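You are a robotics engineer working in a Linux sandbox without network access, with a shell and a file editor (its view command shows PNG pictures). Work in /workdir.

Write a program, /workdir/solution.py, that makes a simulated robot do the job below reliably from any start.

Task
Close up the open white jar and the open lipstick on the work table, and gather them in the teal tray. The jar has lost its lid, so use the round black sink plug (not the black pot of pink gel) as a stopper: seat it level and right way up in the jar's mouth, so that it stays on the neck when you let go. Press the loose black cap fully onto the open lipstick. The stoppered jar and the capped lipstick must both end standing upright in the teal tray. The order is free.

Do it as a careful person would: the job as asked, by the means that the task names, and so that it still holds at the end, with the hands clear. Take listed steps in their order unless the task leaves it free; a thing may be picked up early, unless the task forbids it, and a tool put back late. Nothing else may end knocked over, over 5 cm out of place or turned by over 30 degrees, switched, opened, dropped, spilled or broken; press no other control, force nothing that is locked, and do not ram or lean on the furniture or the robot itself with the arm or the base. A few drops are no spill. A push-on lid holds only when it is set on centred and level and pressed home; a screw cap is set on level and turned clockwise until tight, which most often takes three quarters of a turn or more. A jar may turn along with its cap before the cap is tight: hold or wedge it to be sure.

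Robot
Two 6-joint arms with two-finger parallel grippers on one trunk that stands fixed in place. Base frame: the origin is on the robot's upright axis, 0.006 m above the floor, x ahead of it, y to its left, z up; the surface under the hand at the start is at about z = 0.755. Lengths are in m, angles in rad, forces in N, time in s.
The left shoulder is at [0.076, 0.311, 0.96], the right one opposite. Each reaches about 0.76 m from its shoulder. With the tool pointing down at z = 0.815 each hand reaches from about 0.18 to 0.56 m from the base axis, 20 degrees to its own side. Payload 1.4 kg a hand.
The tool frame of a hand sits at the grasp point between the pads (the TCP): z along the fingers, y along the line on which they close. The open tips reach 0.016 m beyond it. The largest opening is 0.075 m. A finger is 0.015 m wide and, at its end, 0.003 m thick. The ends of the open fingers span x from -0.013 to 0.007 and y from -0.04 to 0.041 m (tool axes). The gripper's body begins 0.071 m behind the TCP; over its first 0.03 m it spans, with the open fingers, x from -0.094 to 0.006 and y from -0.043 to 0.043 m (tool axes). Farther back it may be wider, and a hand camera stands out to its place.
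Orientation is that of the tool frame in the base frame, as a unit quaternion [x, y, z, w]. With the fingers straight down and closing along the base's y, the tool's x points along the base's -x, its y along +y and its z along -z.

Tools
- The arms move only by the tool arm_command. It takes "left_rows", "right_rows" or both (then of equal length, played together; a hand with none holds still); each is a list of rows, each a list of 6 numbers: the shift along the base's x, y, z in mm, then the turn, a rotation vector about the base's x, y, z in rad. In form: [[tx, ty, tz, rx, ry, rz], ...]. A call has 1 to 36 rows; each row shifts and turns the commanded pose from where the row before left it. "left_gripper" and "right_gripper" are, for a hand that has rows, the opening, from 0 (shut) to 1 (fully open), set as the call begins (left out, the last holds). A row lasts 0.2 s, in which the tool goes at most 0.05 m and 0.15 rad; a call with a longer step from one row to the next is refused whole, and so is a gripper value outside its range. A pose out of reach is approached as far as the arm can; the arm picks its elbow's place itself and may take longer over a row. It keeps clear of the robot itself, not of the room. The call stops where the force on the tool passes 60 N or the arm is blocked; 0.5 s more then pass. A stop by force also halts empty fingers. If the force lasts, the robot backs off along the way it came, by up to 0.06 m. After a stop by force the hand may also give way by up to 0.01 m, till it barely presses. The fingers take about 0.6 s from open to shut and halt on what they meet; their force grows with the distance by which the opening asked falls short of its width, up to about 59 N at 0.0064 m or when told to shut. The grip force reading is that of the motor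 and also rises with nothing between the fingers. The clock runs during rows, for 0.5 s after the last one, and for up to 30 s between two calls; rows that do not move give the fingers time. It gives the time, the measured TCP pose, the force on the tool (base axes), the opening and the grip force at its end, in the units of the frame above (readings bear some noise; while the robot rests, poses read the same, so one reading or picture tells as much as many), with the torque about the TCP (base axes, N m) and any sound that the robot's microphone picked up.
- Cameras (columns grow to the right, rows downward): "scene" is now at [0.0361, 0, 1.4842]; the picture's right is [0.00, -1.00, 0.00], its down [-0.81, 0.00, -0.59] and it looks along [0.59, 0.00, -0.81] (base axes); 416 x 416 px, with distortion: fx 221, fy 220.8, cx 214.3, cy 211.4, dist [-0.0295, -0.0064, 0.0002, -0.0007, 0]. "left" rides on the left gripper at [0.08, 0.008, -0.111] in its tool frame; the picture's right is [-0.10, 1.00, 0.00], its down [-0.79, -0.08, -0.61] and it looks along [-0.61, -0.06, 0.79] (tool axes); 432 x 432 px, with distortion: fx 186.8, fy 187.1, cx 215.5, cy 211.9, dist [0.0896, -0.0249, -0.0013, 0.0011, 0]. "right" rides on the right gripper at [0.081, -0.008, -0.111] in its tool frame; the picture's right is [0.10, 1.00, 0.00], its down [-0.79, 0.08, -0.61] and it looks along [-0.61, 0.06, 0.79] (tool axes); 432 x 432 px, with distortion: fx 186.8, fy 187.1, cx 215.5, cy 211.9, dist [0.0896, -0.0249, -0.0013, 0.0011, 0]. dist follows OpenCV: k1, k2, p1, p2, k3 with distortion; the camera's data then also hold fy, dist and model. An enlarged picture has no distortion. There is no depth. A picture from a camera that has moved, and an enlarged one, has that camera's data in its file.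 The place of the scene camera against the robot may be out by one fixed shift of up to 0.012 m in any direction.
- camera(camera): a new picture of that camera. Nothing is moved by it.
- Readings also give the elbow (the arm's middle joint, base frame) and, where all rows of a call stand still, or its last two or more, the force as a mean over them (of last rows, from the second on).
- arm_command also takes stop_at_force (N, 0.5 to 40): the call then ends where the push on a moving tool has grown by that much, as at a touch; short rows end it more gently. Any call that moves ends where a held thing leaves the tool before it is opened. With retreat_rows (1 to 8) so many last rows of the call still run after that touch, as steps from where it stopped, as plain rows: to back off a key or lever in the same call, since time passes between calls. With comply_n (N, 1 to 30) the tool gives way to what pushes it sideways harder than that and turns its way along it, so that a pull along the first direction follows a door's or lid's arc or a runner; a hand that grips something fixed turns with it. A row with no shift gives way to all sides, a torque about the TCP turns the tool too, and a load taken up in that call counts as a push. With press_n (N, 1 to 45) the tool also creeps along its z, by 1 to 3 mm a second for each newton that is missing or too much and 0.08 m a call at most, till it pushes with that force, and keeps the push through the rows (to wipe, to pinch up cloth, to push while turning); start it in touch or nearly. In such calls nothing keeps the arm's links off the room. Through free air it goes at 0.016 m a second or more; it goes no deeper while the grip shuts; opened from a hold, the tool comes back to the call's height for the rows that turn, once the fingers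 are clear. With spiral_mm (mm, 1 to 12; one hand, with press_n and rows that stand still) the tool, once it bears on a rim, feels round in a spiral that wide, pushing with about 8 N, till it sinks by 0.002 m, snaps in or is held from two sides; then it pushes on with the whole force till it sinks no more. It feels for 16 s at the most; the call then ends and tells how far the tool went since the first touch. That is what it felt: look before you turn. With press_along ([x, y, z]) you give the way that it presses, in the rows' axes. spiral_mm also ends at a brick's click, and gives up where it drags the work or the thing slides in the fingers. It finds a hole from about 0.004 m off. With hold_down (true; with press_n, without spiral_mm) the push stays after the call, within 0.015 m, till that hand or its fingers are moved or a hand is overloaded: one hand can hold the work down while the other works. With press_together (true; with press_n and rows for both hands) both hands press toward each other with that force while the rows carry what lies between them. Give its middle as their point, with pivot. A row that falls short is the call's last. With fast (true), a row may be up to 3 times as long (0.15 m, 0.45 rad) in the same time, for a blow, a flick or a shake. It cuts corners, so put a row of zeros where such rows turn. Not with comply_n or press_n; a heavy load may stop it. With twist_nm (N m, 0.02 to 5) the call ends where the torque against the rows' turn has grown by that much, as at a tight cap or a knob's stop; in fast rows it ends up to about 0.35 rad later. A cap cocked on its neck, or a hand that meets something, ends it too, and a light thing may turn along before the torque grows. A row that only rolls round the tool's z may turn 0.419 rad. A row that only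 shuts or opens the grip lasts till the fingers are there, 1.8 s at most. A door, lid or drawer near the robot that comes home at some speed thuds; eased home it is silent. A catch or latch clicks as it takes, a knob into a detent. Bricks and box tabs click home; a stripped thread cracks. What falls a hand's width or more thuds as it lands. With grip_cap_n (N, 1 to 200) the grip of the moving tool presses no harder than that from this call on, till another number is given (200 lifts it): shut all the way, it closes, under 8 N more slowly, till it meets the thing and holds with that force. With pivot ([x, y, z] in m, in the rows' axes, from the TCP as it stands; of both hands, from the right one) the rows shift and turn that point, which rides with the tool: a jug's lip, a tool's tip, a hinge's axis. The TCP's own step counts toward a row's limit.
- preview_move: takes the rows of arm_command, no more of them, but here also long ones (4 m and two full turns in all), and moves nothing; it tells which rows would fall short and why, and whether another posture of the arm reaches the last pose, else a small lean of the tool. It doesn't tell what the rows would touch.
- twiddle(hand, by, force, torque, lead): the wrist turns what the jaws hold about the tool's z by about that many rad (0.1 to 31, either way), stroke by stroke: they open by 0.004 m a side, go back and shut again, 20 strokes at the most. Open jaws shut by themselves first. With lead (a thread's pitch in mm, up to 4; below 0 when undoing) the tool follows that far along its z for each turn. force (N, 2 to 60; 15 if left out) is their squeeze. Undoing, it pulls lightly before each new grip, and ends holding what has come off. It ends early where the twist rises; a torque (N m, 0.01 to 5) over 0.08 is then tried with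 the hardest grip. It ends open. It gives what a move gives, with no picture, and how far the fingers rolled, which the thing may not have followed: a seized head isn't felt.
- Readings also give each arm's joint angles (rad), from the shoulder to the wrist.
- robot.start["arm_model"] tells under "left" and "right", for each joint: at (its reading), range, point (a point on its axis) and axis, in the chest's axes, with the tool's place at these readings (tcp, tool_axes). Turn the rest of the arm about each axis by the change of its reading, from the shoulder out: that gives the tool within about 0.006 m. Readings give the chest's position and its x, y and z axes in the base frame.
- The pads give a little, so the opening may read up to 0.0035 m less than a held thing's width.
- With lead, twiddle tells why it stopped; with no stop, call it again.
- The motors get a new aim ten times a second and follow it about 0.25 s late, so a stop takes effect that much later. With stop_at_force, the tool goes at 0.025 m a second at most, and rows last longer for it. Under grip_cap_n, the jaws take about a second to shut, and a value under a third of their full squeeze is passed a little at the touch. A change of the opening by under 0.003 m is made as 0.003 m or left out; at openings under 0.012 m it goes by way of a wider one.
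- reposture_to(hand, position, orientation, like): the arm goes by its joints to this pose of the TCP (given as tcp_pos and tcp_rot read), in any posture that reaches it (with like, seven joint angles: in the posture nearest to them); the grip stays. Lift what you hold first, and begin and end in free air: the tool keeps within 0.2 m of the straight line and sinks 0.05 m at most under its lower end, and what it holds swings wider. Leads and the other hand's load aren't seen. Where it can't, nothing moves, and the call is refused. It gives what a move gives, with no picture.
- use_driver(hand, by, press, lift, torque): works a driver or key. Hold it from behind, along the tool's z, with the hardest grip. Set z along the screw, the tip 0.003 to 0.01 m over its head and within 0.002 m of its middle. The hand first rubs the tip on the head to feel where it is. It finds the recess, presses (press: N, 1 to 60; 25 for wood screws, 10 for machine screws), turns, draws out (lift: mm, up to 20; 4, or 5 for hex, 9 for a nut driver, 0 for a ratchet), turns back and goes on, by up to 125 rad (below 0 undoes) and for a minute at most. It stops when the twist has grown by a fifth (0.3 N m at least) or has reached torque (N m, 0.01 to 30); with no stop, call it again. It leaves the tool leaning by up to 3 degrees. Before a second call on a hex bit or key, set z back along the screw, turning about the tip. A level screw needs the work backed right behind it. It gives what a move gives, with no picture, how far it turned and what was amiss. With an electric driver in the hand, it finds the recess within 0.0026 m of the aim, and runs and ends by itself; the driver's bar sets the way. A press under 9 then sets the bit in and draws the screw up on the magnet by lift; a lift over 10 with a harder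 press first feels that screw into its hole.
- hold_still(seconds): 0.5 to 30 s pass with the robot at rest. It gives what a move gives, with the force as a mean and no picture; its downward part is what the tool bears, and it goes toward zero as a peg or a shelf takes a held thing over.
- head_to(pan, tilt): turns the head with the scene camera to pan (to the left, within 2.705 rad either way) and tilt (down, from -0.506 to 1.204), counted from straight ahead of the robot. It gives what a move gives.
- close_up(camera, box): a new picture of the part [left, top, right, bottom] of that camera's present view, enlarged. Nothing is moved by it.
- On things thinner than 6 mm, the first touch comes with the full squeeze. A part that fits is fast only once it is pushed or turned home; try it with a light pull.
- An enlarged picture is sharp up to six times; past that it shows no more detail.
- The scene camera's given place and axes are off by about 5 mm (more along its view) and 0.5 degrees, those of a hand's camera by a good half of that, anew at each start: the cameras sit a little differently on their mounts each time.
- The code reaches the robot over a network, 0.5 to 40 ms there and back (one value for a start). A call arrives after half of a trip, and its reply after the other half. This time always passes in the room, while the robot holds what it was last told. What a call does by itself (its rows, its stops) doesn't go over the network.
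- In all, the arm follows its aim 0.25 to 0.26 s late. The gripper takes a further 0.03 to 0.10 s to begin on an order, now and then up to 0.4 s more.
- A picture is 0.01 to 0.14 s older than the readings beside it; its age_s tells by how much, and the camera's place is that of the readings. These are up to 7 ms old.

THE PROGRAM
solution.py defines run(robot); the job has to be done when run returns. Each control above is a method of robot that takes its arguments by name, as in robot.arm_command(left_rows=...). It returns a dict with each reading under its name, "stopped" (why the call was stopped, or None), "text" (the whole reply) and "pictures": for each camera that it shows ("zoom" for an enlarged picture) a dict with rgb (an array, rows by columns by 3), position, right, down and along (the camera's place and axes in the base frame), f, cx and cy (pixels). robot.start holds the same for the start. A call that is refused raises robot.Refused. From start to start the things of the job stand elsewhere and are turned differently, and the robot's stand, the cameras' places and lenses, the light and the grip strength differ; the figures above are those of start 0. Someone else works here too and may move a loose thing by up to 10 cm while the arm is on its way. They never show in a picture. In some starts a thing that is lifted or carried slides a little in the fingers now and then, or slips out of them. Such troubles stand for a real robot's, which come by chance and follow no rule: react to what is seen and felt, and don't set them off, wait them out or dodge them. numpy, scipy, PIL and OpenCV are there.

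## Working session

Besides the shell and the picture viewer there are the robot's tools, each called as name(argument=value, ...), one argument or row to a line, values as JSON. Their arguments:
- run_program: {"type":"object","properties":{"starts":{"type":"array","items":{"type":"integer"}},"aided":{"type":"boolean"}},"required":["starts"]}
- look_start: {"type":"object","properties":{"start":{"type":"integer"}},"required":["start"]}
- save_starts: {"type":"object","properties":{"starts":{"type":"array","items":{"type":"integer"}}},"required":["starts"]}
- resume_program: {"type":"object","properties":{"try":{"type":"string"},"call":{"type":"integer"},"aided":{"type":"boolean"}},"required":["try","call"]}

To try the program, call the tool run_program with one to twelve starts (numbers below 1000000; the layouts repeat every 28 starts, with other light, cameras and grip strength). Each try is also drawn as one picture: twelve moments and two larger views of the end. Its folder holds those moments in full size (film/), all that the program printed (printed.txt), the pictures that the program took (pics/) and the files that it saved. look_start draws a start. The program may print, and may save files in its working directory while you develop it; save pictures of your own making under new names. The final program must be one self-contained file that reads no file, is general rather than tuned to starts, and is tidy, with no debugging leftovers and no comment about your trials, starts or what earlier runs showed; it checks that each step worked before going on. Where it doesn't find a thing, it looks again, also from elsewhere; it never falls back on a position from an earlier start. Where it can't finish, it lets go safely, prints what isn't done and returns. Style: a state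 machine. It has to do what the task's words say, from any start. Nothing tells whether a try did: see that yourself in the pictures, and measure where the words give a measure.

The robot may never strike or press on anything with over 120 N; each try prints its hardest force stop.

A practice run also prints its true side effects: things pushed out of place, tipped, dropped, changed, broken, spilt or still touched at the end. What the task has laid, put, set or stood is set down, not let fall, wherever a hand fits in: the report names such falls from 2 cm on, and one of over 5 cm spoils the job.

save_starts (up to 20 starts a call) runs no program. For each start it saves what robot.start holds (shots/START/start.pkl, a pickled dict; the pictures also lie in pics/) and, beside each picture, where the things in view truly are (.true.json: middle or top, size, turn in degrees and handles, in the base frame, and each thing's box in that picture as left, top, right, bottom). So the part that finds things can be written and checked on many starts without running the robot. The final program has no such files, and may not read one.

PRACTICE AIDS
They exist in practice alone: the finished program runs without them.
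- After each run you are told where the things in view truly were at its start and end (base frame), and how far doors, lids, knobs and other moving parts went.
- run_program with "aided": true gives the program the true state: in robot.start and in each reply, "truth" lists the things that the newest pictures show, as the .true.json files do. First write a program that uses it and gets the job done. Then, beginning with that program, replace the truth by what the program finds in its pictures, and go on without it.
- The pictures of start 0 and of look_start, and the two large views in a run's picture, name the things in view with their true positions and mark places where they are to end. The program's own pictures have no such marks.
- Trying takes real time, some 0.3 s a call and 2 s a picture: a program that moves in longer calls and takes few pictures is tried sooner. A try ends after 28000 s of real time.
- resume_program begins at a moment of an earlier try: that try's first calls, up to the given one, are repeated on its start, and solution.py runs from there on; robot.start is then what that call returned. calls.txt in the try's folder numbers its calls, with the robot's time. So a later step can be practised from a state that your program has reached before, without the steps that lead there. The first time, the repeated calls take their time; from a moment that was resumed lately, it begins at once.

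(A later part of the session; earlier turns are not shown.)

```bash
cd /workdir && ls && ls dev && wc -l dev/*.py && cat dev/p1_base.py dev/p2_shapes.py
```

```text
build.sh
dev
n.sh
pics
runs
shots
solution.py
start0
v
common.py
dbg.py
dims.py
dims2.py
dims3.py
ds.py
e1.py
e2.py
e3.py
e4.py
e5.py
e6.py
e7.py
ed.py
mont.py
old_arm.py
p1_base.py
p2_shapes.py
p3_vision.py
p4_arm.py
p5_table.py
p6_job.py
plot.py
replay.py
x0.py
x1.py
x2.py
x3.py
x4.py
   74 dev/common.py
   62 dev/dbg.py
   43 dev/dims.py
   53 dev/dims2.py
   56 dev/dims3.py
   30 dev/ds.py
   24 dev/e1.py
   16 dev/e2.py
   30 dev/e3.py
   40 dev/e4.py
   10 dev/e5.py
   15 dev/e6.py
   37 dev/e7.py
   10 dev/ed.py
   15 dev/mont.py
   85 dev/old_arm.py
   88 dev/p1_base.py
   71 dev/p2_shapes.py
  304 dev/p3_vision.py
  149 dev/p4_arm.py
  192 dev/p5_table.py
  275 dev/p6_job.py
   22 dev/plot.py
   17 dev/replay.py
   21 dev/x0.py
   39 dev/x1.py
   16 dev/x2.py
    6 dev/x3.py
    7 dev/x4.py
 1807 total
"""Cap the lipstick, stopper the white jar with the sink plug, and stand both in the teal tray.

Things are found by sliding colour templates of their shapes over enlarged pictures, and are
measured by fitting the shapes' outlines to the edges there. The arms are soft and their readings
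are off, so every fine move is made relative to what the hand's own camera sees. The job itself is
a state machine (class Job) that looks at the table again after every step.
"""
import itertools

import cv2
import numpy as np
from scipy.spatial.transform import Rotation

MM = 0.001
DEG = np.pi / 180
UP = np.array([0.0, 0.0, 1.0])


# ------------------------------------------------------------------------------------ geometry

def turn(vector):
    """Rotation matrix of a rotation vector."""
    return cv2.Rodrigues(np.asarray(vector, float))[0]


def turn_vector(matrix):
    return Rotation.from_matrix(matrix).as_rotvec()


def norm(vector):
    return float(np.linalg.norm(vector))


def wrap(angle, period=2 * np.pi):
    return (angle + period / 2) % period - period / 2


def swing(source, target):
    """The shortest rotation that takes one unit vector to another."""
    axis = np.cross(source, target)
    return turn(axis / max(norm(axis), 1e-9) * np.arctan2(norm(axis), np.dot(source, target)))


class Pose:
    """A position p and an orientation R."""

    def __init__(self, p=(0, 0, 0), R=None):
        self.p = np.array(p, float)
        self.R = np.eye(3) if R is None else R

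    def __matmul__(self, other):
        return Pose(self.p + self.R @ other.p, self.R @ other.R)

    def apply(self, points):
        return np.asarray(points) @ self.R.T + self.p

    def inverse(self):
        return Pose(-self.p @ self.R, self.R.T)

    def shifted(self, shift):
        return Pose(self.p + shift, self.R)

    def raised(self, height):
        return self.shifted(UP * height)

    def at_height(self, z):
        return self.raised(z - self.p[2])

    def stepped(self, step):
        """This pose after a shift (step[:3]) and a turn about its own origin (step[3:])."""
        return Pose(self.p + step[:3], turn(step[3:]) @ self.R)

    def step_to(self, other):
        return np.r_[other.p - self.p, turn_vector(other.R @ self.R.T)]

    def levelled(self):
        return Pose(self.p, swing(self.R[:, 2], UP) @ self.R)

    @property
    def tilt(self):
        return float(np.arccos(np.clip(self.R[2, 2], -1, 1)))

    @property
    def yaw(self):
        level = self.levelled().R
        return float(np.arctan2(level[1, 0], level[0, 0]))


# -------------------------------------------------------------------------------------- shapes

def lathed(*profile, sides=48):
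    """Points of a round solid, from (radius, height) pairs in mm."""
    a = np.linspace(0, 2 * np.pi, sides, endpoint=False)
    return np.vstack([np.c_[r * np.cos(a), r * np.sin(a), np.full_like(a, z)] for r, z in profile]) * MM


def boxed(length, width, corner, *profile):
    """Points of a box with round corners, from (inset, height) pairs in mm."""
    a = np.concatenate([np.linspace(0, np.pi / 2, 7) + k * np.pi / 2 for k in range(4)])
    centres = np.repeat([[1, 1], [-1, 1], [-1, -1], [1, -1]], 7, axis=0) * [length / 2 - corner, width / 2 - corner]
    return np.vstack([np.c_[centres + (corner - inset) * np.c_[np.cos(a), np.sin(a)], np.full_like(a, z)]
                      for inset, z in profile]) * MM


def rounded_block(width, low, high, radius):
    a = np.linspace(0, np.pi / 2, 5)
    insets, rises = radius * (1 - np.sin(a)), radius * (1 - np.cos(a))
    return boxed(width, width, radius, *zip(insets, low + rises), *zip(insets, high - rises))


class Shape:
    """Convex coloured parts stacked along z, with the origin in the middle of the foot."""

    def __init__(self, name, parts, marks, period=None, grip=(0, 0)):
        self.name = name
        self.parts = parts          # (colour, points)
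        self.marks = marks          # the colours by which it is found
        self.period = period        # the turn after which it looks the same; None if round
        self.grip_height, self.grip_width = np.multiply(grip, MM)
        self.points = np.vstack([points for _, points in parts])
        self.height = self.points[:, 2].max()
        self.radius = np.linalg.norm(self.points[:, :2], axis=1).max()
        self.middle = UP * self.height / 2
        self.boxes = np.array([[self.points.min(axis=0), self.points.max(axis=0)]])     # what a hand keeps clear of


def fingers(width):
    """The two fingers at this opening, in the tool's frame."""
    tip = [[5.5, 0, 16], [6, 2.6, 16], [-5.5, 0, 16]]
    knuckle = [[-21, 0, -2], [4, 0, -2], [5.5, 7.7, -10.7]]
    root = [[-40.4, 0, -45], [2, 0, -45], [4.2, 23.3, -45]]
    parts = [("black", (np.array(points) * MM + [0, width / 2, 0]) * [1, side, 1])
             for side in (1, -1) for points in (tip + knuckle, knuckle + root)]
    return Shape("fingers", parts, ["black"])


SHOULDER, SLEEVE_TOP = 30 * MM, 46.2 * MM       # heights on the lipstick
TRAY_FLOOR, TRAY_INSIDE = 3.5 * MM, np.array([68, 48]) * MM

CAP = Shape("lipstick cap", [("black", rounded_block(19.6, 0, 44, 2.7))], ["black"], 90 * DEG, grip=(30, 19.6))
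LIPSTICK = Shape("open lipstick", [("gold", rounded_block(19, 0, 29.8, 2.75)),
                                   ("gold", lathed((7, 29.8), (7, 46.2), sides=12)),
                                   ("red", lathed((5.4, 46.2), (5.4, 59.8), (1.8, 66.3), sides=12))],
                 ["gold", "red"], 90 * DEG, grip=(24, 19))
CAPPED = Shape("capped lipstick", [("gold", rounded_block(19, 0, 29.8, 2.75)),
                                   ("black", rounded_block(19.6, 30.3, 74.3, 2.7))],
               ["gold", "black"], 90 * DEG, grip=(56, 19.6))
PLUG = Shape("plug", [("black", lathed((23.9, 0), (23.9, 4.2), (19, 7))),
                      ("chrome", lathed((4.8, 7), (4.8, 17))),
                      ("chrome", lathed((5, 17), (10, 19), (10, 22.2), (6.6, 26.3), (1, 27)))],
             ["black"], grip=(22, 20))
JAR = Shape("jar", [("white", lathed((21.9, 0), (28.1, 5.7), (28.1, 42.6), (21.9, 60))),
                    ("navy", lathed((23.1, 57.6), (24.8, 58.3), (25.5, 60), (24.8, 61.7))),
                    ("white", lathed((22.55, 61), (22.55, 80.4))),
                    ("hollow", lathed((20, 80.4)))], ["navy", "hollow"], grip=(74, 45))
TRAY = Shape("tray", [("teal", boxed(149.8, 109.9, 6, (0.85, 0), (0, 18), (1, 19.9)))], ["teal"], 180 * DEG)
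TRAY.boxes = MM * np.array([[[68, -55, 0], [75, 55, 20]], [[-75, -55, 0], [-68, 55, 20]],
                            [[-75, 48, 0], [75, 55, 20]], [[-75, -55, 0], [75, -48, 20]]])
```

```bash
cd /workdir && cat dev/p3_vision.py
```

```text
# -------------------------------------------------------------------------------------- vision

def tones(rgb):
    """Logarithms of brightness, of red over green and of green over blue."""
    log = np.log(np.asarray(rgb, np.float32) + 10)
    return np.stack([log.max(axis=-1), log[..., 0] - log[..., 1], log[..., 1] - log[..., 2]], axis=-1)


def ramp(x, zero, one):
    return np.clip((x - zero) / (one - zero), 0, 1)


# How much a pixel looks like each colour, from its tones relative to those of the table.
COLOURS = {
    "black": lambda v, r, y: ramp(v, -0.55, -0.95) * ramp(r, 0.5, 0.25) * ramp(r, -0.7, -0.5) * ramp(y, 0.6, 0.3),
    "gold": lambda v, r, y: ramp(y, 0.2, 0.55) * ramp(r, 0.7, 0.45) * ramp(r, -0.25, -0.1),
    "red": lambda v, r, y: ramp(r, 0.4, 0.7) * ramp(y, 0.3, 0.0),
    "navy": lambda v, r, y: ramp(r + y, -0.45, -0.8) * ramp(y - r, 0.3, 0.1) * ramp(v, -0.1, -0.4),
    "teal": lambda v, r, y: ramp(r, -0.35, -0.6) * ramp(y - r, -0.1, 0.1) * ramp(y, 0.2, 0.0),
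    "hollow": lambda v, r, y: ramp(v, -0.15, -0.55) * ramp(r + y, 0.1, -0.1) * ramp(r + y, -1.0, -0.75),
}


def table_tone(rgb, expected=None):
    """The tones of the wooden table top in a picture."""
    t = tones(rgb[::4, ::4]).reshape(-1, 3)
    if expected is None:
        wood = (t[:, 1] + t[:, 2] > 0.1) & (t[:, 1] < 0.55) & (t[:, 1] > -0.15) & (t[:, 2] < 0.7)
        wood &= t[:, 0] > np.percentile(t[:, 0], 90) - 0.45
    else:
        wood = (np.abs(t[:, 1:] - expected[1:]).max(axis=1) < 0.15) & (t[:, 0] > expected[0] - 0.9)
    if wood.mean() < 0.04:
        return np.median(t, axis=0) if expected is None else expected
    return np.median(t[wood], axis=0)


def slack(across=0.0, height=0.0, tilt=0.0, yaw=0.0):
    """How far a pose may be off, from mm and degrees."""
    return np.maximum(np.r_[across * MM, across * MM, height * MM, tilt * DEG, tilt * DEG, yaw * DEG], 1e-6)


class Body:
    """A shape at a pose, and how well the pictures bear that out."""

    def __init__(self, shape, pose, doubt=None):
        self.shape, self.pose = shape, pose
        self.doubt = doubt          # None: only hides other things, and is not fitted
        self.match = 0.0            # agreement of the colours, 0 to 1
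        self.support = 0.0          # share of the outline that lies on edges

    @property
    def middle(self):
        return self.pose.apply(self.shape.middle)

    @property
    def points(self):
        return self.pose.apply(self.shape.points)

    @property
    def score(self):
        return self.match * self.support

    def distances(self, points):
        local = self.pose.inverse().apply(points)[:, None]
        low, high = self.shape.boxes[:, 0], self.shape.boxes[:, 1]
        return np.linalg.norm(local - np.clip(local, low, high), axis=2).min(axis=1)


class View:
    """An undistorted picture. The camera sits at `mount` on whatever has the pose `pose`."""

    def __init__(self, picture, pose, mount, doubt, table=None):
        self.rgb = np.asarray(picture["rgb"], np.float32)
        self.f, self.centre = picture["f"], np.array([picture["cx"], picture["cy"]])
        self.size = self.rgb.shape[0]
        self.pose, self.mount, self.doubt = pose, mount, doubt
        self.table = table_tone(self.rgb, table)
        self._tones = tones(cv2.GaussianBlur(self.rgb, (0, 0), 0.6)) - self.table
        self._maps = {}

    @property
    def camera(self):
        return self.pose @ self.mount

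    def project(self, points):
        local = self.camera.inverse().apply(points)
        return local[..., :2] / np.maximum(local[..., 2:], 0.01) * self.f + self.centre

    def ray(self, pixel):
        return self.camera.R @ np.r_[(pixel - self.centre) / self.f, 1]

    def on_level(self, pixel, z):
        ray, origin = self.ray(pixel), self.camera.p
        return origin + ray * (z - origin[2]) / min(ray[2], -0.05)

    def scale(self, point):
        """Pixels per metre at a point."""
        return self.f / max(self.camera.inverse().apply(point)[2], 0.01)

    def colour(self, name):
        if name not in self._maps:
            self._maps[name] = COLOURS[name](*np.moveaxis(self._tones, -1, 0)).astype(np.float32)
        return self._maps[name]


def layers(view, bodies):
    """(body, colour, outline in space, outline in the picture) of all parts, back to front."""
    result = []
    for body in bodies:
        eye = body.pose.inverse().apply(view.camera.p)[2]
        for colour, points in sorted(body.shape.parts, key=lambda part: -abs(part[1][:, 2].mean() - eye)):
            points = body.pose.apply(points)
            pixels = view.project(points)
            hull = cv2.convexHull(pixels.astype(np.float32), returnPoints=False)[:, 0]
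            result.append((body, colour, points[hull], pixels[hull]))
    return result


def paint(parts, size, origin=0, zoom=1.0):
    """A picture of which part is in front at each pixel; len(parts) where there is none."""
    image = np.full((size[1], size[0]), len(parts), np.uint8)
    for index, (_, _, _, pixels) in enumerate(parts):
        cv2.fillConvexPoly(image, np.round(((pixels + 0.5) * zoom - 0.5 - origin) * 16).astype(np.int32), index, shift=4)
    return image


def slide(view, body, reach, scene=None):
    """Slide a body's colour template up to `reach` pixels; return the best match and its shift."""
    parts = layers(view, scene or [body])
    own = np.vstack([pixels for owner, _, _, pixels in parts if owner is body])
    zoom = 1 / max(1, round(view.scale(body.middle) * MM))
    band = max(2, round(3 * MM * view.scale(body.middle) * zoom))
    low = np.floor(own.min(axis=0) * zoom).astype(int) - band - 1
    size = np.ceil(own.max(axis=0) * zoom).astype(int) + band + 2 - low
    reach = int(reach * zoom) + 1
    if size.max() > 3 * view.size:
        return 0.0, np.zeros(2)
    labels = paint(parts, size, low, zoom)
    first = [owner for owner, *_ in parts].index(body)
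    window = np.float32([[1, 0, reach - low[0]], [0, 1, reach - low[1]]])
    disc = cv2.getStructuringElement(cv2.MORPH_ELLIPSE, (2 * band + 1, 2 * band + 1))
    score = 1.0
    for mark in body.shape.marks:
        inside = np.float32([owner is body and colour == mark for owner, colour, *_ in parts] + [0])[labels]
        telling = np.float32([colour not in (mark, "chrome") and (owner is body or index < first)
                              for index, (owner, colour, *_) in enumerate(parts)] + [1])[labels]
        around = cv2.dilate(inside, disc) * telling
        if inside.sum() < 8 or around.sum() < 8:
            continue
        seen = cv2.resize(view.colour(mark), None, fx=zoom, fy=zoom, interpolation=cv2.INTER_AREA)
        seen = cv2.warpAffine(seen, window, tuple(int(n) for n in size + 2 * reach), flags=cv2.INTER_NEAREST,
                              borderValue=0.4)
        contrast = cv2.matchTemplate(seen, inside / inside.sum() - around / around.sum(), cv2.TM_CCORR)
        score = score * np.maximum(contrast, 1e-4) ** (1 / len(body.shape.marks))
    if np.isscalar(score):
        return 0.0, np.zeros(2)
    _, best, _, place = cv2.minMaxLoc(score)
    return best, (np.array(place) - reach) / zoom


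class Edges:
    """Points on a body's visible outline in one view, and the edges that lie across each."""

    STEP = 0.5      # pixels between samples across the outline
    KEEP = 4        # edges kept for each point
    ALONE = {"black": 0.3, "teal": 1.0}     # how surely a colour does not go on beyond the outline

    def __init__(self, view, body, parts, labels, reach):
        self.view, self.body = view, body
        colours = np.array([colour for _, colour, *_ in parts] + ["none"])
        spacing = np.clip(view.scale(body.middle) * 0.8 * MM, 1.5, 5.0)
        rows = [self._trace(index, part, colours, labels, spacing, reach)
                for index, part in enumerate(parts) if part[0] is body]
        points, self.pixels, self.normals, self.offsets, self.strengths = (np.concatenate(x) for x in zip(*rows))
        self.local = body.pose.inverse().apply(points)

    def _trace(self, index, part, colours, labels, spacing, reach):
        _, colour, corners, outline = part
        sides = np.roll(outline, -1, axis=0) - outline
        lengths = np.linalg.norm(sides, axis=1) + 1e-9
        ends = np.cumsum(lengths)
        at = np.arange(spacing / 2, ends[-1], spacing)
        side = np.searchsorted(ends, at)
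        share = 1 - (ends[side] - at) / lengths[side]
        points = corners[side] + (np.roll(corners, -1, axis=0) - corners)[side] * share[:, None]
        normals = sides[side, ::-1] * [1, -1] / lengths[side, None]
        pixels = self.view.project(points)

        def label(distance):
            x, y = np.clip(np.round(pixels + normals * distance).astype(int), 0, self.view.size - 1).T
            return labels[y, x]

        outer = label(2.0)
        keep = (label(-1.0) == index) & (colours[outer] != colour) & ((outer < index) | (colours[outer] == "none"))
        if colour == "red":         # the sleeve mirrors the bullet
            keep &= colours[outer] != "gold"
        keep &= ((pixels > 3) & (pixels < self.view.size - 4)).all(axis=1)
        return (points[keep], pixels[keep], normals[keep], *self._search(colour, pixels[keep], normals[keep], reach))

    def _search(self, colour, pixels, normals, reach):
        if not len(pixels):
            return np.zeros((2, 0, self.KEEP))
        along = np.arange(-reach - 3, reach + 3.01, self.STEP)
        line = pixels[:, None] + normals[:, None] * along[None, :, None]
        beside = (normals[:, ::-1] * [1, -1])[:, None]
        profile = np.mean([cv2.remap(self.view.rgb, (line + beside * k).astype(np.float32), None, cv2.INTER_LINEAR,
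                                     borderMode=cv2.BORDER_REPLICATE) for k in (-1, 0, 1)], axis=0)
        profile = cv2.GaussianBlur(profile, (5, 1), 0.9)
        change = np.linalg.norm(np.gradient(profile, self.STEP, axis=1), axis=2)
        before, here, after = change[:, 3:-5], change[:, 4:-4], change[:, 5:-3]
        sharpness = here - 0.5 * np.minimum(change[:, :-8], change[:, 8:])
        strength = ramp(sharpness / (profile[:, 4:-4].max(axis=2) + 20), 0.02, 0.2) * ((here >= before) & (here > after))
        if colour in COLOURS:
            like = COLOURS[colour](*np.moveaxis(tones(profile) - self.view.table, -1, 0))
            if colour in ("black", "navy", "hollow"):
                light = np.log(profile.sum(axis=2) + 30)
                strength *= ramp(light[:, 5:-3] - light[:, 3:-5], -0.03, 0.03)
            strength *= (0.15 + 0.85 * like[:, :-8]) * (1 - self.ALONE.get(colour, 0.85) * like[:, 8:])
        offset = along[4:-4] + self.STEP * np.clip((before - after) / (2 * np.minimum(before - 2 * here + after, -1e-6)),
                                                   -0.5, 0.5)
        best = np.argsort(-strength, axis=1)[:, :self.KEEP]
        return np.take_along_axis(offset, best, 1), np.take_along_axis(strength, best, 1)

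    def misses(self, width):
        """For each point: pixels to its likeliest edge, and how far that edge is trusted."""
        moved = ((self.view.project(self.body.pose.apply(self.local)) - self.pixels) * self.normals).sum(axis=1)
        gaps = self.offsets - moved[:, None]
        likelihood = self.strengths * np.exp(-0.5 * (gaps / width) ** 2)
        rows, best = np.arange(len(gaps)), likelihood.argmax(axis=1)
        return gaps[rows, best], likelihood[rows, best] / (likelihood[rows, best] + 0.15)

    def slopes(self):
        """How each point moves across the outline with a step of the body, and with one of the view."""
        camera, points = self.view.camera, self.body.pose.apply(self.local)
        local = camera.inverse().apply(points)
        depth = local[:, 2:]
        pull = np.c_[self.normals, -(self.normals * local[:, :2]).sum(axis=1, keepdims=True) / depth]
        pull = pull * self.view.f / depth @ camera.R.T
        return (np.c_[pull, np.cross(points - self.body.pose.p, pull)],
                -np.c_[pull, np.cross(points - self.view.pose.p, pull)])

    @property
    def support(self):
        gaps, trust = self.misses(1.5)
        limit = max(1.0, 0.3 * MM * self.view.scale(self.body.middle))
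        return float(np.mean((np.abs(gaps) < limit) & (trust > 0.15))) if len(gaps) >= 12 else 0.0


def fit(views, bodies, reach=2.5 * MM):
    """Adjust bodies (listed back to front) and views, each within its doubt, until outlines lie on edges.

    Returns the final Edges by (view, body)."""
    fitted = [body for body in bodies if body.doubt is not None]
    nodes = fitted + views
    priors = [node.pose for node in nodes]
    stiffness = np.concatenate([node.doubt for node in nodes]) ** -2.0
    slot = {node: np.arange(6 * i, 6 * i + 6) for i, node in enumerate(nodes)}
    for share in (1.0, 0.6, 0.3, 0.12, 0.05):
        traced, widths = {}, {}
        for view in views:
            parts = layers(view, bodies)
            labels = paint(parts, (view.size, view.size))
            for body in fitted:
                widths[view, body] = max(0.7, 0.7 * share * reach * view.scale(body.middle))
                traced[view, body] = Edges(view, body, parts, labels, int(2.5 * widths[view, body]) + 2)
        for _ in range(4):
            normal = np.diag(stiffness)
            pull = stiffness * np.concatenate([node.pose.step_to(prior) for node, prior in zip(nodes, priors)])
            for (view, body), edges in traced.items():
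                gaps, trust = edges.misses(widths[view, body])
                slopes, slots = np.hstack(edges.slopes()), np.r_[slot[body], slot[view]]
                weighted = slopes.T * trust / (1.5 * widths[view, body]) ** 2
                normal[np.ix_(slots, slots)] += weighted @ slopes
                pull[slots] += weighted @ gaps
            step = np.linalg.solve(normal, pull)
            for node in nodes:
                node.pose = node.pose.stepped(step[slot[node]])
    for body in fitted:
        body.support = traced[views[0], body].support
        body.match = slide(views[0], body, 0, bodies)[0]
    return traced


def standing_poses(shape):
    turns = [0] if shape.period is None else np.arange(0, shape.period, 15 * DEG)
    return [Pose(R=turn(UP * yaw)) for yaw in turns]


def sweep(view, shape, poses, level, cells=3):
    """Search a whole view for a shape that rests at this level in one of these poses; best first."""
    found = []
    for cell in itertools.product(range(cells), repeat=2):
        pixel = (np.array(cell) + 0.5) * view.size / cells
        trials = []
        for pose in poses:
            body = Body(shape, pose.raised(level))
            body.pose = body.pose.shifted(view.on_level(pixel, body.middle[2]) - body.middle)
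            body.match, shift = slide(view, body, view.size / cells / 2)
            body.pose = body.pose.shifted(view.on_level(pixel + shift, body.middle[2]) - body.middle)
            trials.append(body)
        found.append(max(trials, key=lambda body: body.match))
    return sorted(found, key=lambda body: -body.match)
```

```bash
cd /workdir && cat dev/p4_arm.py
```

```text
# ---------------------------------------------------------------------------------------- arms

class Setback(Exception):
    """A step did not work out; the job takes stock and tries again."""


def camera_pose(picture):
    axes = np.c_[picture["right"], picture["down"], picture["along"]]
    return Pose(picture["position"], Rotation.from_matrix(axes).as_matrix())


def attitude(heading, lean):
    """The tool's orientation with the fingers leaning from straight down toward a heading."""
    return turn(UP * heading) @ turn([0, np.pi - lean, 0])


def hand_spheres(width):
    """Centres (tool frame) and radii of balls that cover the fingers, the gripper's body and the camera."""
    half = width / 2 / MM
    one_side = np.array([[0, half + 1, 11, 5], [-5, half + 1, -4, 8], [-14, half + 4, -28, 15], [-20, half + 8, -52, 22],
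                         [-18, 22, -95, 26], [-70, 22, -95, 26], [90, 4, -124, 32]]) * MM
    balls = np.vstack([one_side, one_side * [1, -1, 1, 1]])
    return balls[:, :3], balls[:, 3]


class Arm:
    """One arm. `reading` is the pose that the robot reports; all other poses are corrected by sight."""

    JOINTS = [0, 1, 3, 4, 5, 6]
    EASY = np.array([0, 0.4, 1.6, 0.7, 1.57, 0])            # a posture far from all limits
    STIFFNESS = np.array([80, 80, 80, 10, 10, 10])          # N m / rad
    OPENING = 75 * MM
    PAD = np.array([-2, 0, 6]) * MM                         # where the fingers pinch, in the tool's frame

    def __init__(self, robot, side):
        self.robot, self.side = robot, side
        self.sign = 1 if side == "left" else -1
        model = robot.start["arm_model"][side]
        chest = Pose(robot.start["chest position"], Rotation.from_matrix(robot.start["chest axes"]).as_matrix().T)
        self.zero, self.limits = np.array(model["at"])[self.JOINTS], np.array(model["range"])[self.JOINTS]
        self.limits[2, 0] = 0.5                             # the elbow stays bent
        self.pivots = chest.apply(model["point"])[self.JOINTS]
        self.axes = [chest.R @ model["axis"][j] / norm(model["axis"][j]) for j in self.JOINTS]
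        self.tool = chest @ Pose(model["tcp"], Rotation.from_matrix(model["tool_axes"]).as_matrix().T)
        self.error = np.zeros(6)                            # the step from the reading to the true pose
        self.held = None                                    # a Body in the tool's frame
        self.parked = self.calibrated = False
        self.heard = ""                                     # the sounds so far
        self.read(robot.start)
        self.mount = self.reading.inverse() @ camera_pose(robot.start["pictures"][side])

    def read(self, reply):
        rotation = Rotation.from_quat(reply[self.side + "_tcp_rot"]).as_matrix()
        self.reading = Pose(reply[self.side + "_tcp_pos"], rotation)
        self.width = reply[self.side + "_gripper_width"]
        self.heard += str(reply.get("heard") or "")

    @property
    def pose(self):
        return self.reading.stepped(self.error)

    @property
    def load(self):
        """The pose of the held thing."""
        return self.pose @ self.held.pose

    def heading_to(self, point):
        return np.arctan2(*(point - self.pivots[0])[1::-1])

    def chain(self, angles):
        """The tool's pose at these joint angles, and its Jacobian."""
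        link, axes, pivots = Pose(), [], []
        for axis, pivot, angle in zip(self.axes, self.pivots, angles - self.zero):
            axes.append(link.R @ axis)
            pivots.append(link.apply(pivot))
            rotation = turn(axis * angle)
            link = link @ Pose(pivot - rotation @ pivot, rotation)
        tool = link @ self.tool
        return tool, np.c_[np.cross(axes, tool.p - pivots), axes].T

    def posture(self, pose):
        """The joint angles for a pose, and by how much they stay off their limits (below 0: out of reach)."""
        angles = self.EASY.copy()
        for _ in range(16):
            tool, jacobian = self.chain(angles)
            miss = tool.step_to(pose)
            if norm(miss) < 1e-4:
                return angles, min((angles - self.limits[:, 0]).min(), (self.limits[:, 1] - angles).min())
            step = np.linalg.solve(jacobian.T @ jacobian + 1e-5 * np.eye(6), jacobian.T @ miss)
            angles += step * min(1, 0.5 / np.abs(step).max())
        return angles, -1.0

    def reaches(self, *poses, margin=0.2):
        return all(self.posture(pose.stepped(-self.error))[1] > margin for pose in poses)

    def step(self, step, pace=30 * MM, **options):
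        """Shift (step[:3]) and turn (step[3:]) the commanded pose, easing in and out."""
        count = min(36, int(1.6 * max(norm(step[:3]) / pace, norm(step[3:]) / 0.13)) + 1)
        shares = np.sin((np.arange(count) + 0.5) * np.pi / count)
        options[self.side + "_rows"] = np.outer(shares / shares.sum(), np.r_[step[:3] / MM, step[3:]]).tolist()
        reply = self.robot.arm_command(**options)
        self.read(reply)
        if self.held and self.width < self.held.shape.grip_width - 12 * MM:
            name, self.held = self.held.shape.name, None
            raise Setback(f"the {name} slipped out of the fingers")
        if reply["stopped"]:
            raise Setback(f"the {self.side} arm was stopped: {reply['stopped']}")

    def move(self, goal, pace=30 * MM, within=np.inf):
        """Go to a pose; friction leaves the arm short, so repeat until it is within that distance."""
        for _ in range(4):
            self.step(self.pose.step_to(goal), pace)
            if norm(goal.p - self.pose.p) < within:
                break
        self.parked = False

    def grip(self, width, force=200):
        self.step(np.zeros(6), grip_cap_n=force, **{self.side + "_gripper": min(1.0, width / self.OPENING)})

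    def push(self, force):
        """Bear down by so many more newtons. The soft joints give unevenly, so the step is not vertical."""
        jacobian = self.chain(self.posture(self.reading)[0])[1]
        self.step(jacobian @ (jacobian[2] * -force / self.STIFFNESS), 6 * MM)

    def align(self, goal):
        """Creep sideways until the tool is right above a pose."""
        for _ in range(7):
            aside = (goal.p - self.pose.p)[:2]
            if norm(aside) < 1 * MM:
                break
            self.step(np.r_[0.9 * aside, 0, 0, 0, 0])

    def touch_down(self, goal):
        """Sink onto the pose where the load should come to rest, until the arm stops following.

        Returns how far the command has run on past that touch."""
        excess, gap = 0.0, self.pose.p[2] - goal.p[2]
        while excess < 18 * MM and gap > -12 * MM:
            if gap > 1.5 * MM:
                self.align(goal)
            down = 4 * MM if gap > 7 * MM else 2.5 * MM
            self.step(np.r_[0, 0, -down, 0, 0, 0])
            sunk, gap = gap - (self.pose.p[2] - goal.p[2]), self.pose.p[2] - goal.p[2]
            excess = max(0.0, excess + down - sunk)
            if excess > 4.5 * MM + max(0.0, 2 * gap):
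                return excess
        raise Setback(f"the {self.held.shape.name} did not come to rest where it should")
```

```bash
cd /workdir && cat dev/p5_table.py
```

```text
# ------------------------------------------------------------------------- what is on the table

class Table:
    """What the cameras have shown of the things, in the frame of the head's camera."""

    LEVEL = 0.76            # the table top by definition; the cameras' and arms' heights are fitted to it
    CRUISE = LEVEL + 0.15   # an empty hand passes over everything at this height
    SURE = {TRAY: 0.4, JAR: 0.14, PLUG: 0.62, LIPSTICK: 0.3, CAPPED: 0.3, CAP: 0.38}    # least score of a find

    def __init__(self, robot, arms):
        self.robot, self.arms = robot, arms
        self.head = None    # pose of the head's camera
        self.tone = None    # colour of the table top
        self.things = {}    # Body by Shape

    # ---- pictures

    def zoom(self, camera, pose, mount, points, margin=0.0):
        """An enlarged view of some points with a margin around them."""
        lens = self.robot.start["pictures"][camera]
        size = len(lens["rgb"])
        local = (pose @ mount).inverse().apply(points)
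        depth = np.maximum(local[:, 2:], 0.03)
        rays = np.clip(np.vstack([(local[:, :2] + side * margin) / depth for side in (-1, 1)]), -1.2, 1.2)
        spread = (rays ** 2).sum(axis=1, keepdims=True)
        pixels = rays * (1 + lens["dist"][0] * spread + lens["dist"][1] * spread ** 2) * lens["f"] + [lens["cx"], lens["cy"]]
        half = int(np.clip(np.ptp(pixels, axis=0).max() / 2, size / 12, size / 2))
        x, y = (int(n) for n in np.clip((pixels.min(axis=0) + pixels.max(axis=0)) / 2, half, size - half))
        reply = self.robot.close_up(camera=camera, box=[x - half, y - half, x + half, y + half])
        return View(reply["pictures"]["zoom"], pose, mount, slack(), self.tone)

    def head_view(self, points, margin):
        return self.zoom("scene", self.head, Pose(), points, margin)

    def hand_view(self, arm, points, margin):
        return self.zoom(arm.side, arm.pose, arm.mount, points, margin)

    def scene(self, view, body):
        """A body among the other known things, back to front."""
        others = [Body(shape, thing.pose) for shape, thing in self.things.items()
                  if shape not in (body.shape, TRAY) and view.camera.inverse().apply(thing.middle)[2] > 0.08]
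        return sorted(others + [body], key=lambda thing: -norm(thing.middle - view.camera.p))

    # ---- setting up

    def aim_head(self):
        self.robot.head_to(pan=0.0, tilt=1.05)
        self.head = camera_pose(self.robot.camera(camera="scene")["pictures"]["scene"])
        self.tone = self.head_view([[0.43, 0, self.LEVEL]], 0.15).table

    def calibrate(self, arm):
        """Find where a hand's camera really sits, from how it sees the fingers."""
        body = Body(fingers(arm.width), arm.pose, slack(4, 4))
        view = self.hand_view(arm, arm.pose.apply([[0, 0, 8 * MM]]), arm.width / 2 + 16 * MM)
        for reach in (8 * MM, 2 * MM):
            fit([view], [body], reach)
        arm.calibrated = body.support > 0.5
        if arm.calibrated:
            arm.mount = body.pose.inverse() @ view.camera

    # ---- finding things

    def measure(self, view, body, reach):
        """Move a body to where a view shows it, up to `reach` away."""
        scene = self.scene(view, body)
        shift = slide(view, body, reach * view.scale(body.middle), scene)[1]
        body.pose = body.pose.shifted(view.on_level(view.project(body.middle) + shift, body.middle[2]) - body.middle)
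        fit([view], scene, max(2.5 * MM, 0.06 * body.shape.radius))
        return body

    def confirm(self, shape, pose, height=0.0):
        """Measure a thing with the head's camera where it is expected; None if it is not there."""
        body = Body(shape, pose, slack(10, height, 0, 15 if shape.period else 0))
        self.measure(self.head_view(body.points, 25 * MM), body, 15 * MM)
        return body if body.score > self.SURE[shape] else None

    def lookouts(self):
        """Sets of views of the table: first from the head, then from each hand."""
        yield [self.head_view([[0.435, y, self.LEVEL]], 0.22) for y in (0.22, 0, -0.22)]

    def search(self, shape, views):
        found = []
        for view in views:
            for body in sweep(view, shape, standing_poses(shape), self.LEVEL)[:3]:
                body.doubt = slack(10, 0 if TRAY in self.things else 15, 0, 10 if shape.period else 0)
                found.append(self.measure(view, body, 5 * MM))
        found.sort(key=lambda body: -body.score)
        for body in found[:2]:
            if body.score > 0.7 * self.SURE[shape]:
                body = self.confirm(shape, body.pose, body.doubt[2] / MM)
                if body:
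                    return body
        return None

    def take_stock(self, shapes):
        """Look for each of these things where it was last known, and all over the table if it is not there."""
        for shape in shapes:
            if shape in self.things:
                body = self.confirm(shape, self.things.pop(shape).pose)
                if body:
                    self.things[shape] = body
        lookouts = self.lookouts()
        while missing := [shape for shape in shapes if shape not in self.things]:
            views = next(lookouts, None)
            if views is None:
                raise Setback("cannot find the " + " and the ".join(shape.name for shape in missing))
            for shape in missing:
                body = self.search(shape, views)
                if body and shape is TRAY:
                    rise = self.LEVEL - body.pose.p[2]
                    self.head = self.head.raised(rise)
                    for node in views + [body]:
                        node.pose = node.pose.raised(rise)
                if body:
                    self.things[shape] = body

    # ---- guiding a hand

    def sight(self, arm, shape, reach, tilt=0.5):
        """Correct an arm's pose by where its camera sees a resting thing, up to `reach` from the expected place."""
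        known = self.things[shape].pose
        body = Body(shape, known, slack(reach / MM, reach / MM, tilt, 2 * tilt if shape.period else 0))
        view = self.hand_view(arm, body.points, reach + 3 * MM)
        scene = self.scene(view, body) + self.hand(arm)
        shift = slide(view, body, reach * view.scale(body.middle), scene)[1]
        body.pose = body.pose.shifted(view.camera.R[:, :2] @ shift / view.scale(body.middle))
        if reach > 10 * MM:
            fit([view], scene, max(4 * MM, 0.2 * shape.radius))
        fit([view], scene)
        if body.support < 0.4 or body.match < 0.15:
            raise Setback(f"the {shape.name} is not where it was")
        arm.error = arm.reading.step_to(known @ body.pose.inverse() @ arm.pose)

    @staticmethod
    def hand(arm):
        held = [Body(arm.held.shape, arm.load)] if arm.held else []
        return held + [Body(fingers(arm.width), arm.pose)]

    def sight_load(self, arm):
        """Measure how the held thing sits in the fingers."""
        scene = self.hand(arm)
        body = scene[0]
        body.doubt = slack(3, 3, 2, 3 if body.shape.period else 0)
        view = self.hand_view(arm, body.points, 12 * MM)
        fit([view], scene, 4 * MM)
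        if body.support < 0.4:
            raise Setback(f"cannot make out the {body.shape.name} in the fingers")
        arm.held.pose = arm.pose.inverse() @ body.pose

    def sight_pair(self, arm, helper, lipstick, free):
        """Measure the held cap against the lipstick from two sides; returns the lipstick's pose.

        While the lipstick stands `free`, it also shows which way is up."""
        cap, hand = self.hand(arm)
        stick = Body(LIPSTICK, lipstick, slack(3, 3, 3, 3))
        cap.doubt = slack(1, 1, 1, 1)
        points = np.vstack([stick.points, cap.points])
        views = [self.hand_view(viewer, points, 5 * MM) for viewer in (arm, helper)]
        views[1].doubt = slack(2, 2, 1, 1)
        fit(views, [stick, cap, hand], 3 * MM)
        if min(stick.support, cap.support) < 0.35:
            raise Setback("lost sight of the lipstick under the cap")
        known = self.things[LIPSTICK].pose
        anchor = (known if free else Pose(known.p, stick.pose.R)) @ stick.pose.inverse()
        arm.held.pose = arm.pose.inverse() @ cap.pose
        for viewer, view in zip((arm, helper), views):
            viewer.error = viewer.reading.step_to(anchor @ view.pose)
        return anchor @ stick.pose

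    # ---- room

    def clearance(self, pose, width, ignore, held=None):
        """The least distance from a hand at this pose, and from what it holds, to the things and the table."""
        centres, radii = hand_spheres(width)
        centres = pose.apply(centres)
        least = (centres[:, 2] - radii - self.LEVEL)[radii > 20 * MM].min()
        if held:
            points = pose.apply(held.points[::3])
            centres, radii = np.vstack([centres, points]), np.r_[radii, np.zeros(len(points))]
        return min([least] + [(thing.distances(centres) - radii).min()
                              for shape, thing in self.things.items() if shape not in ignore])

    def in_tray(self, shape):
        body = self.things[shape]
        place = self.things[TRAY].pose.inverse().apply(body.pose.p)
        return body.pose.tilt < 5 * DEG and (np.abs(place[:2]) < TRAY_INSIDE - 0.6 * shape.radius).all()

    def stoppered(self):
        place = self.things[JAR].pose.inverse() @ self.things[PLUG].pose
        return norm(place.p - UP * JAR.height) < 3.5 * MM and place.tilt < 5 * DEG
```

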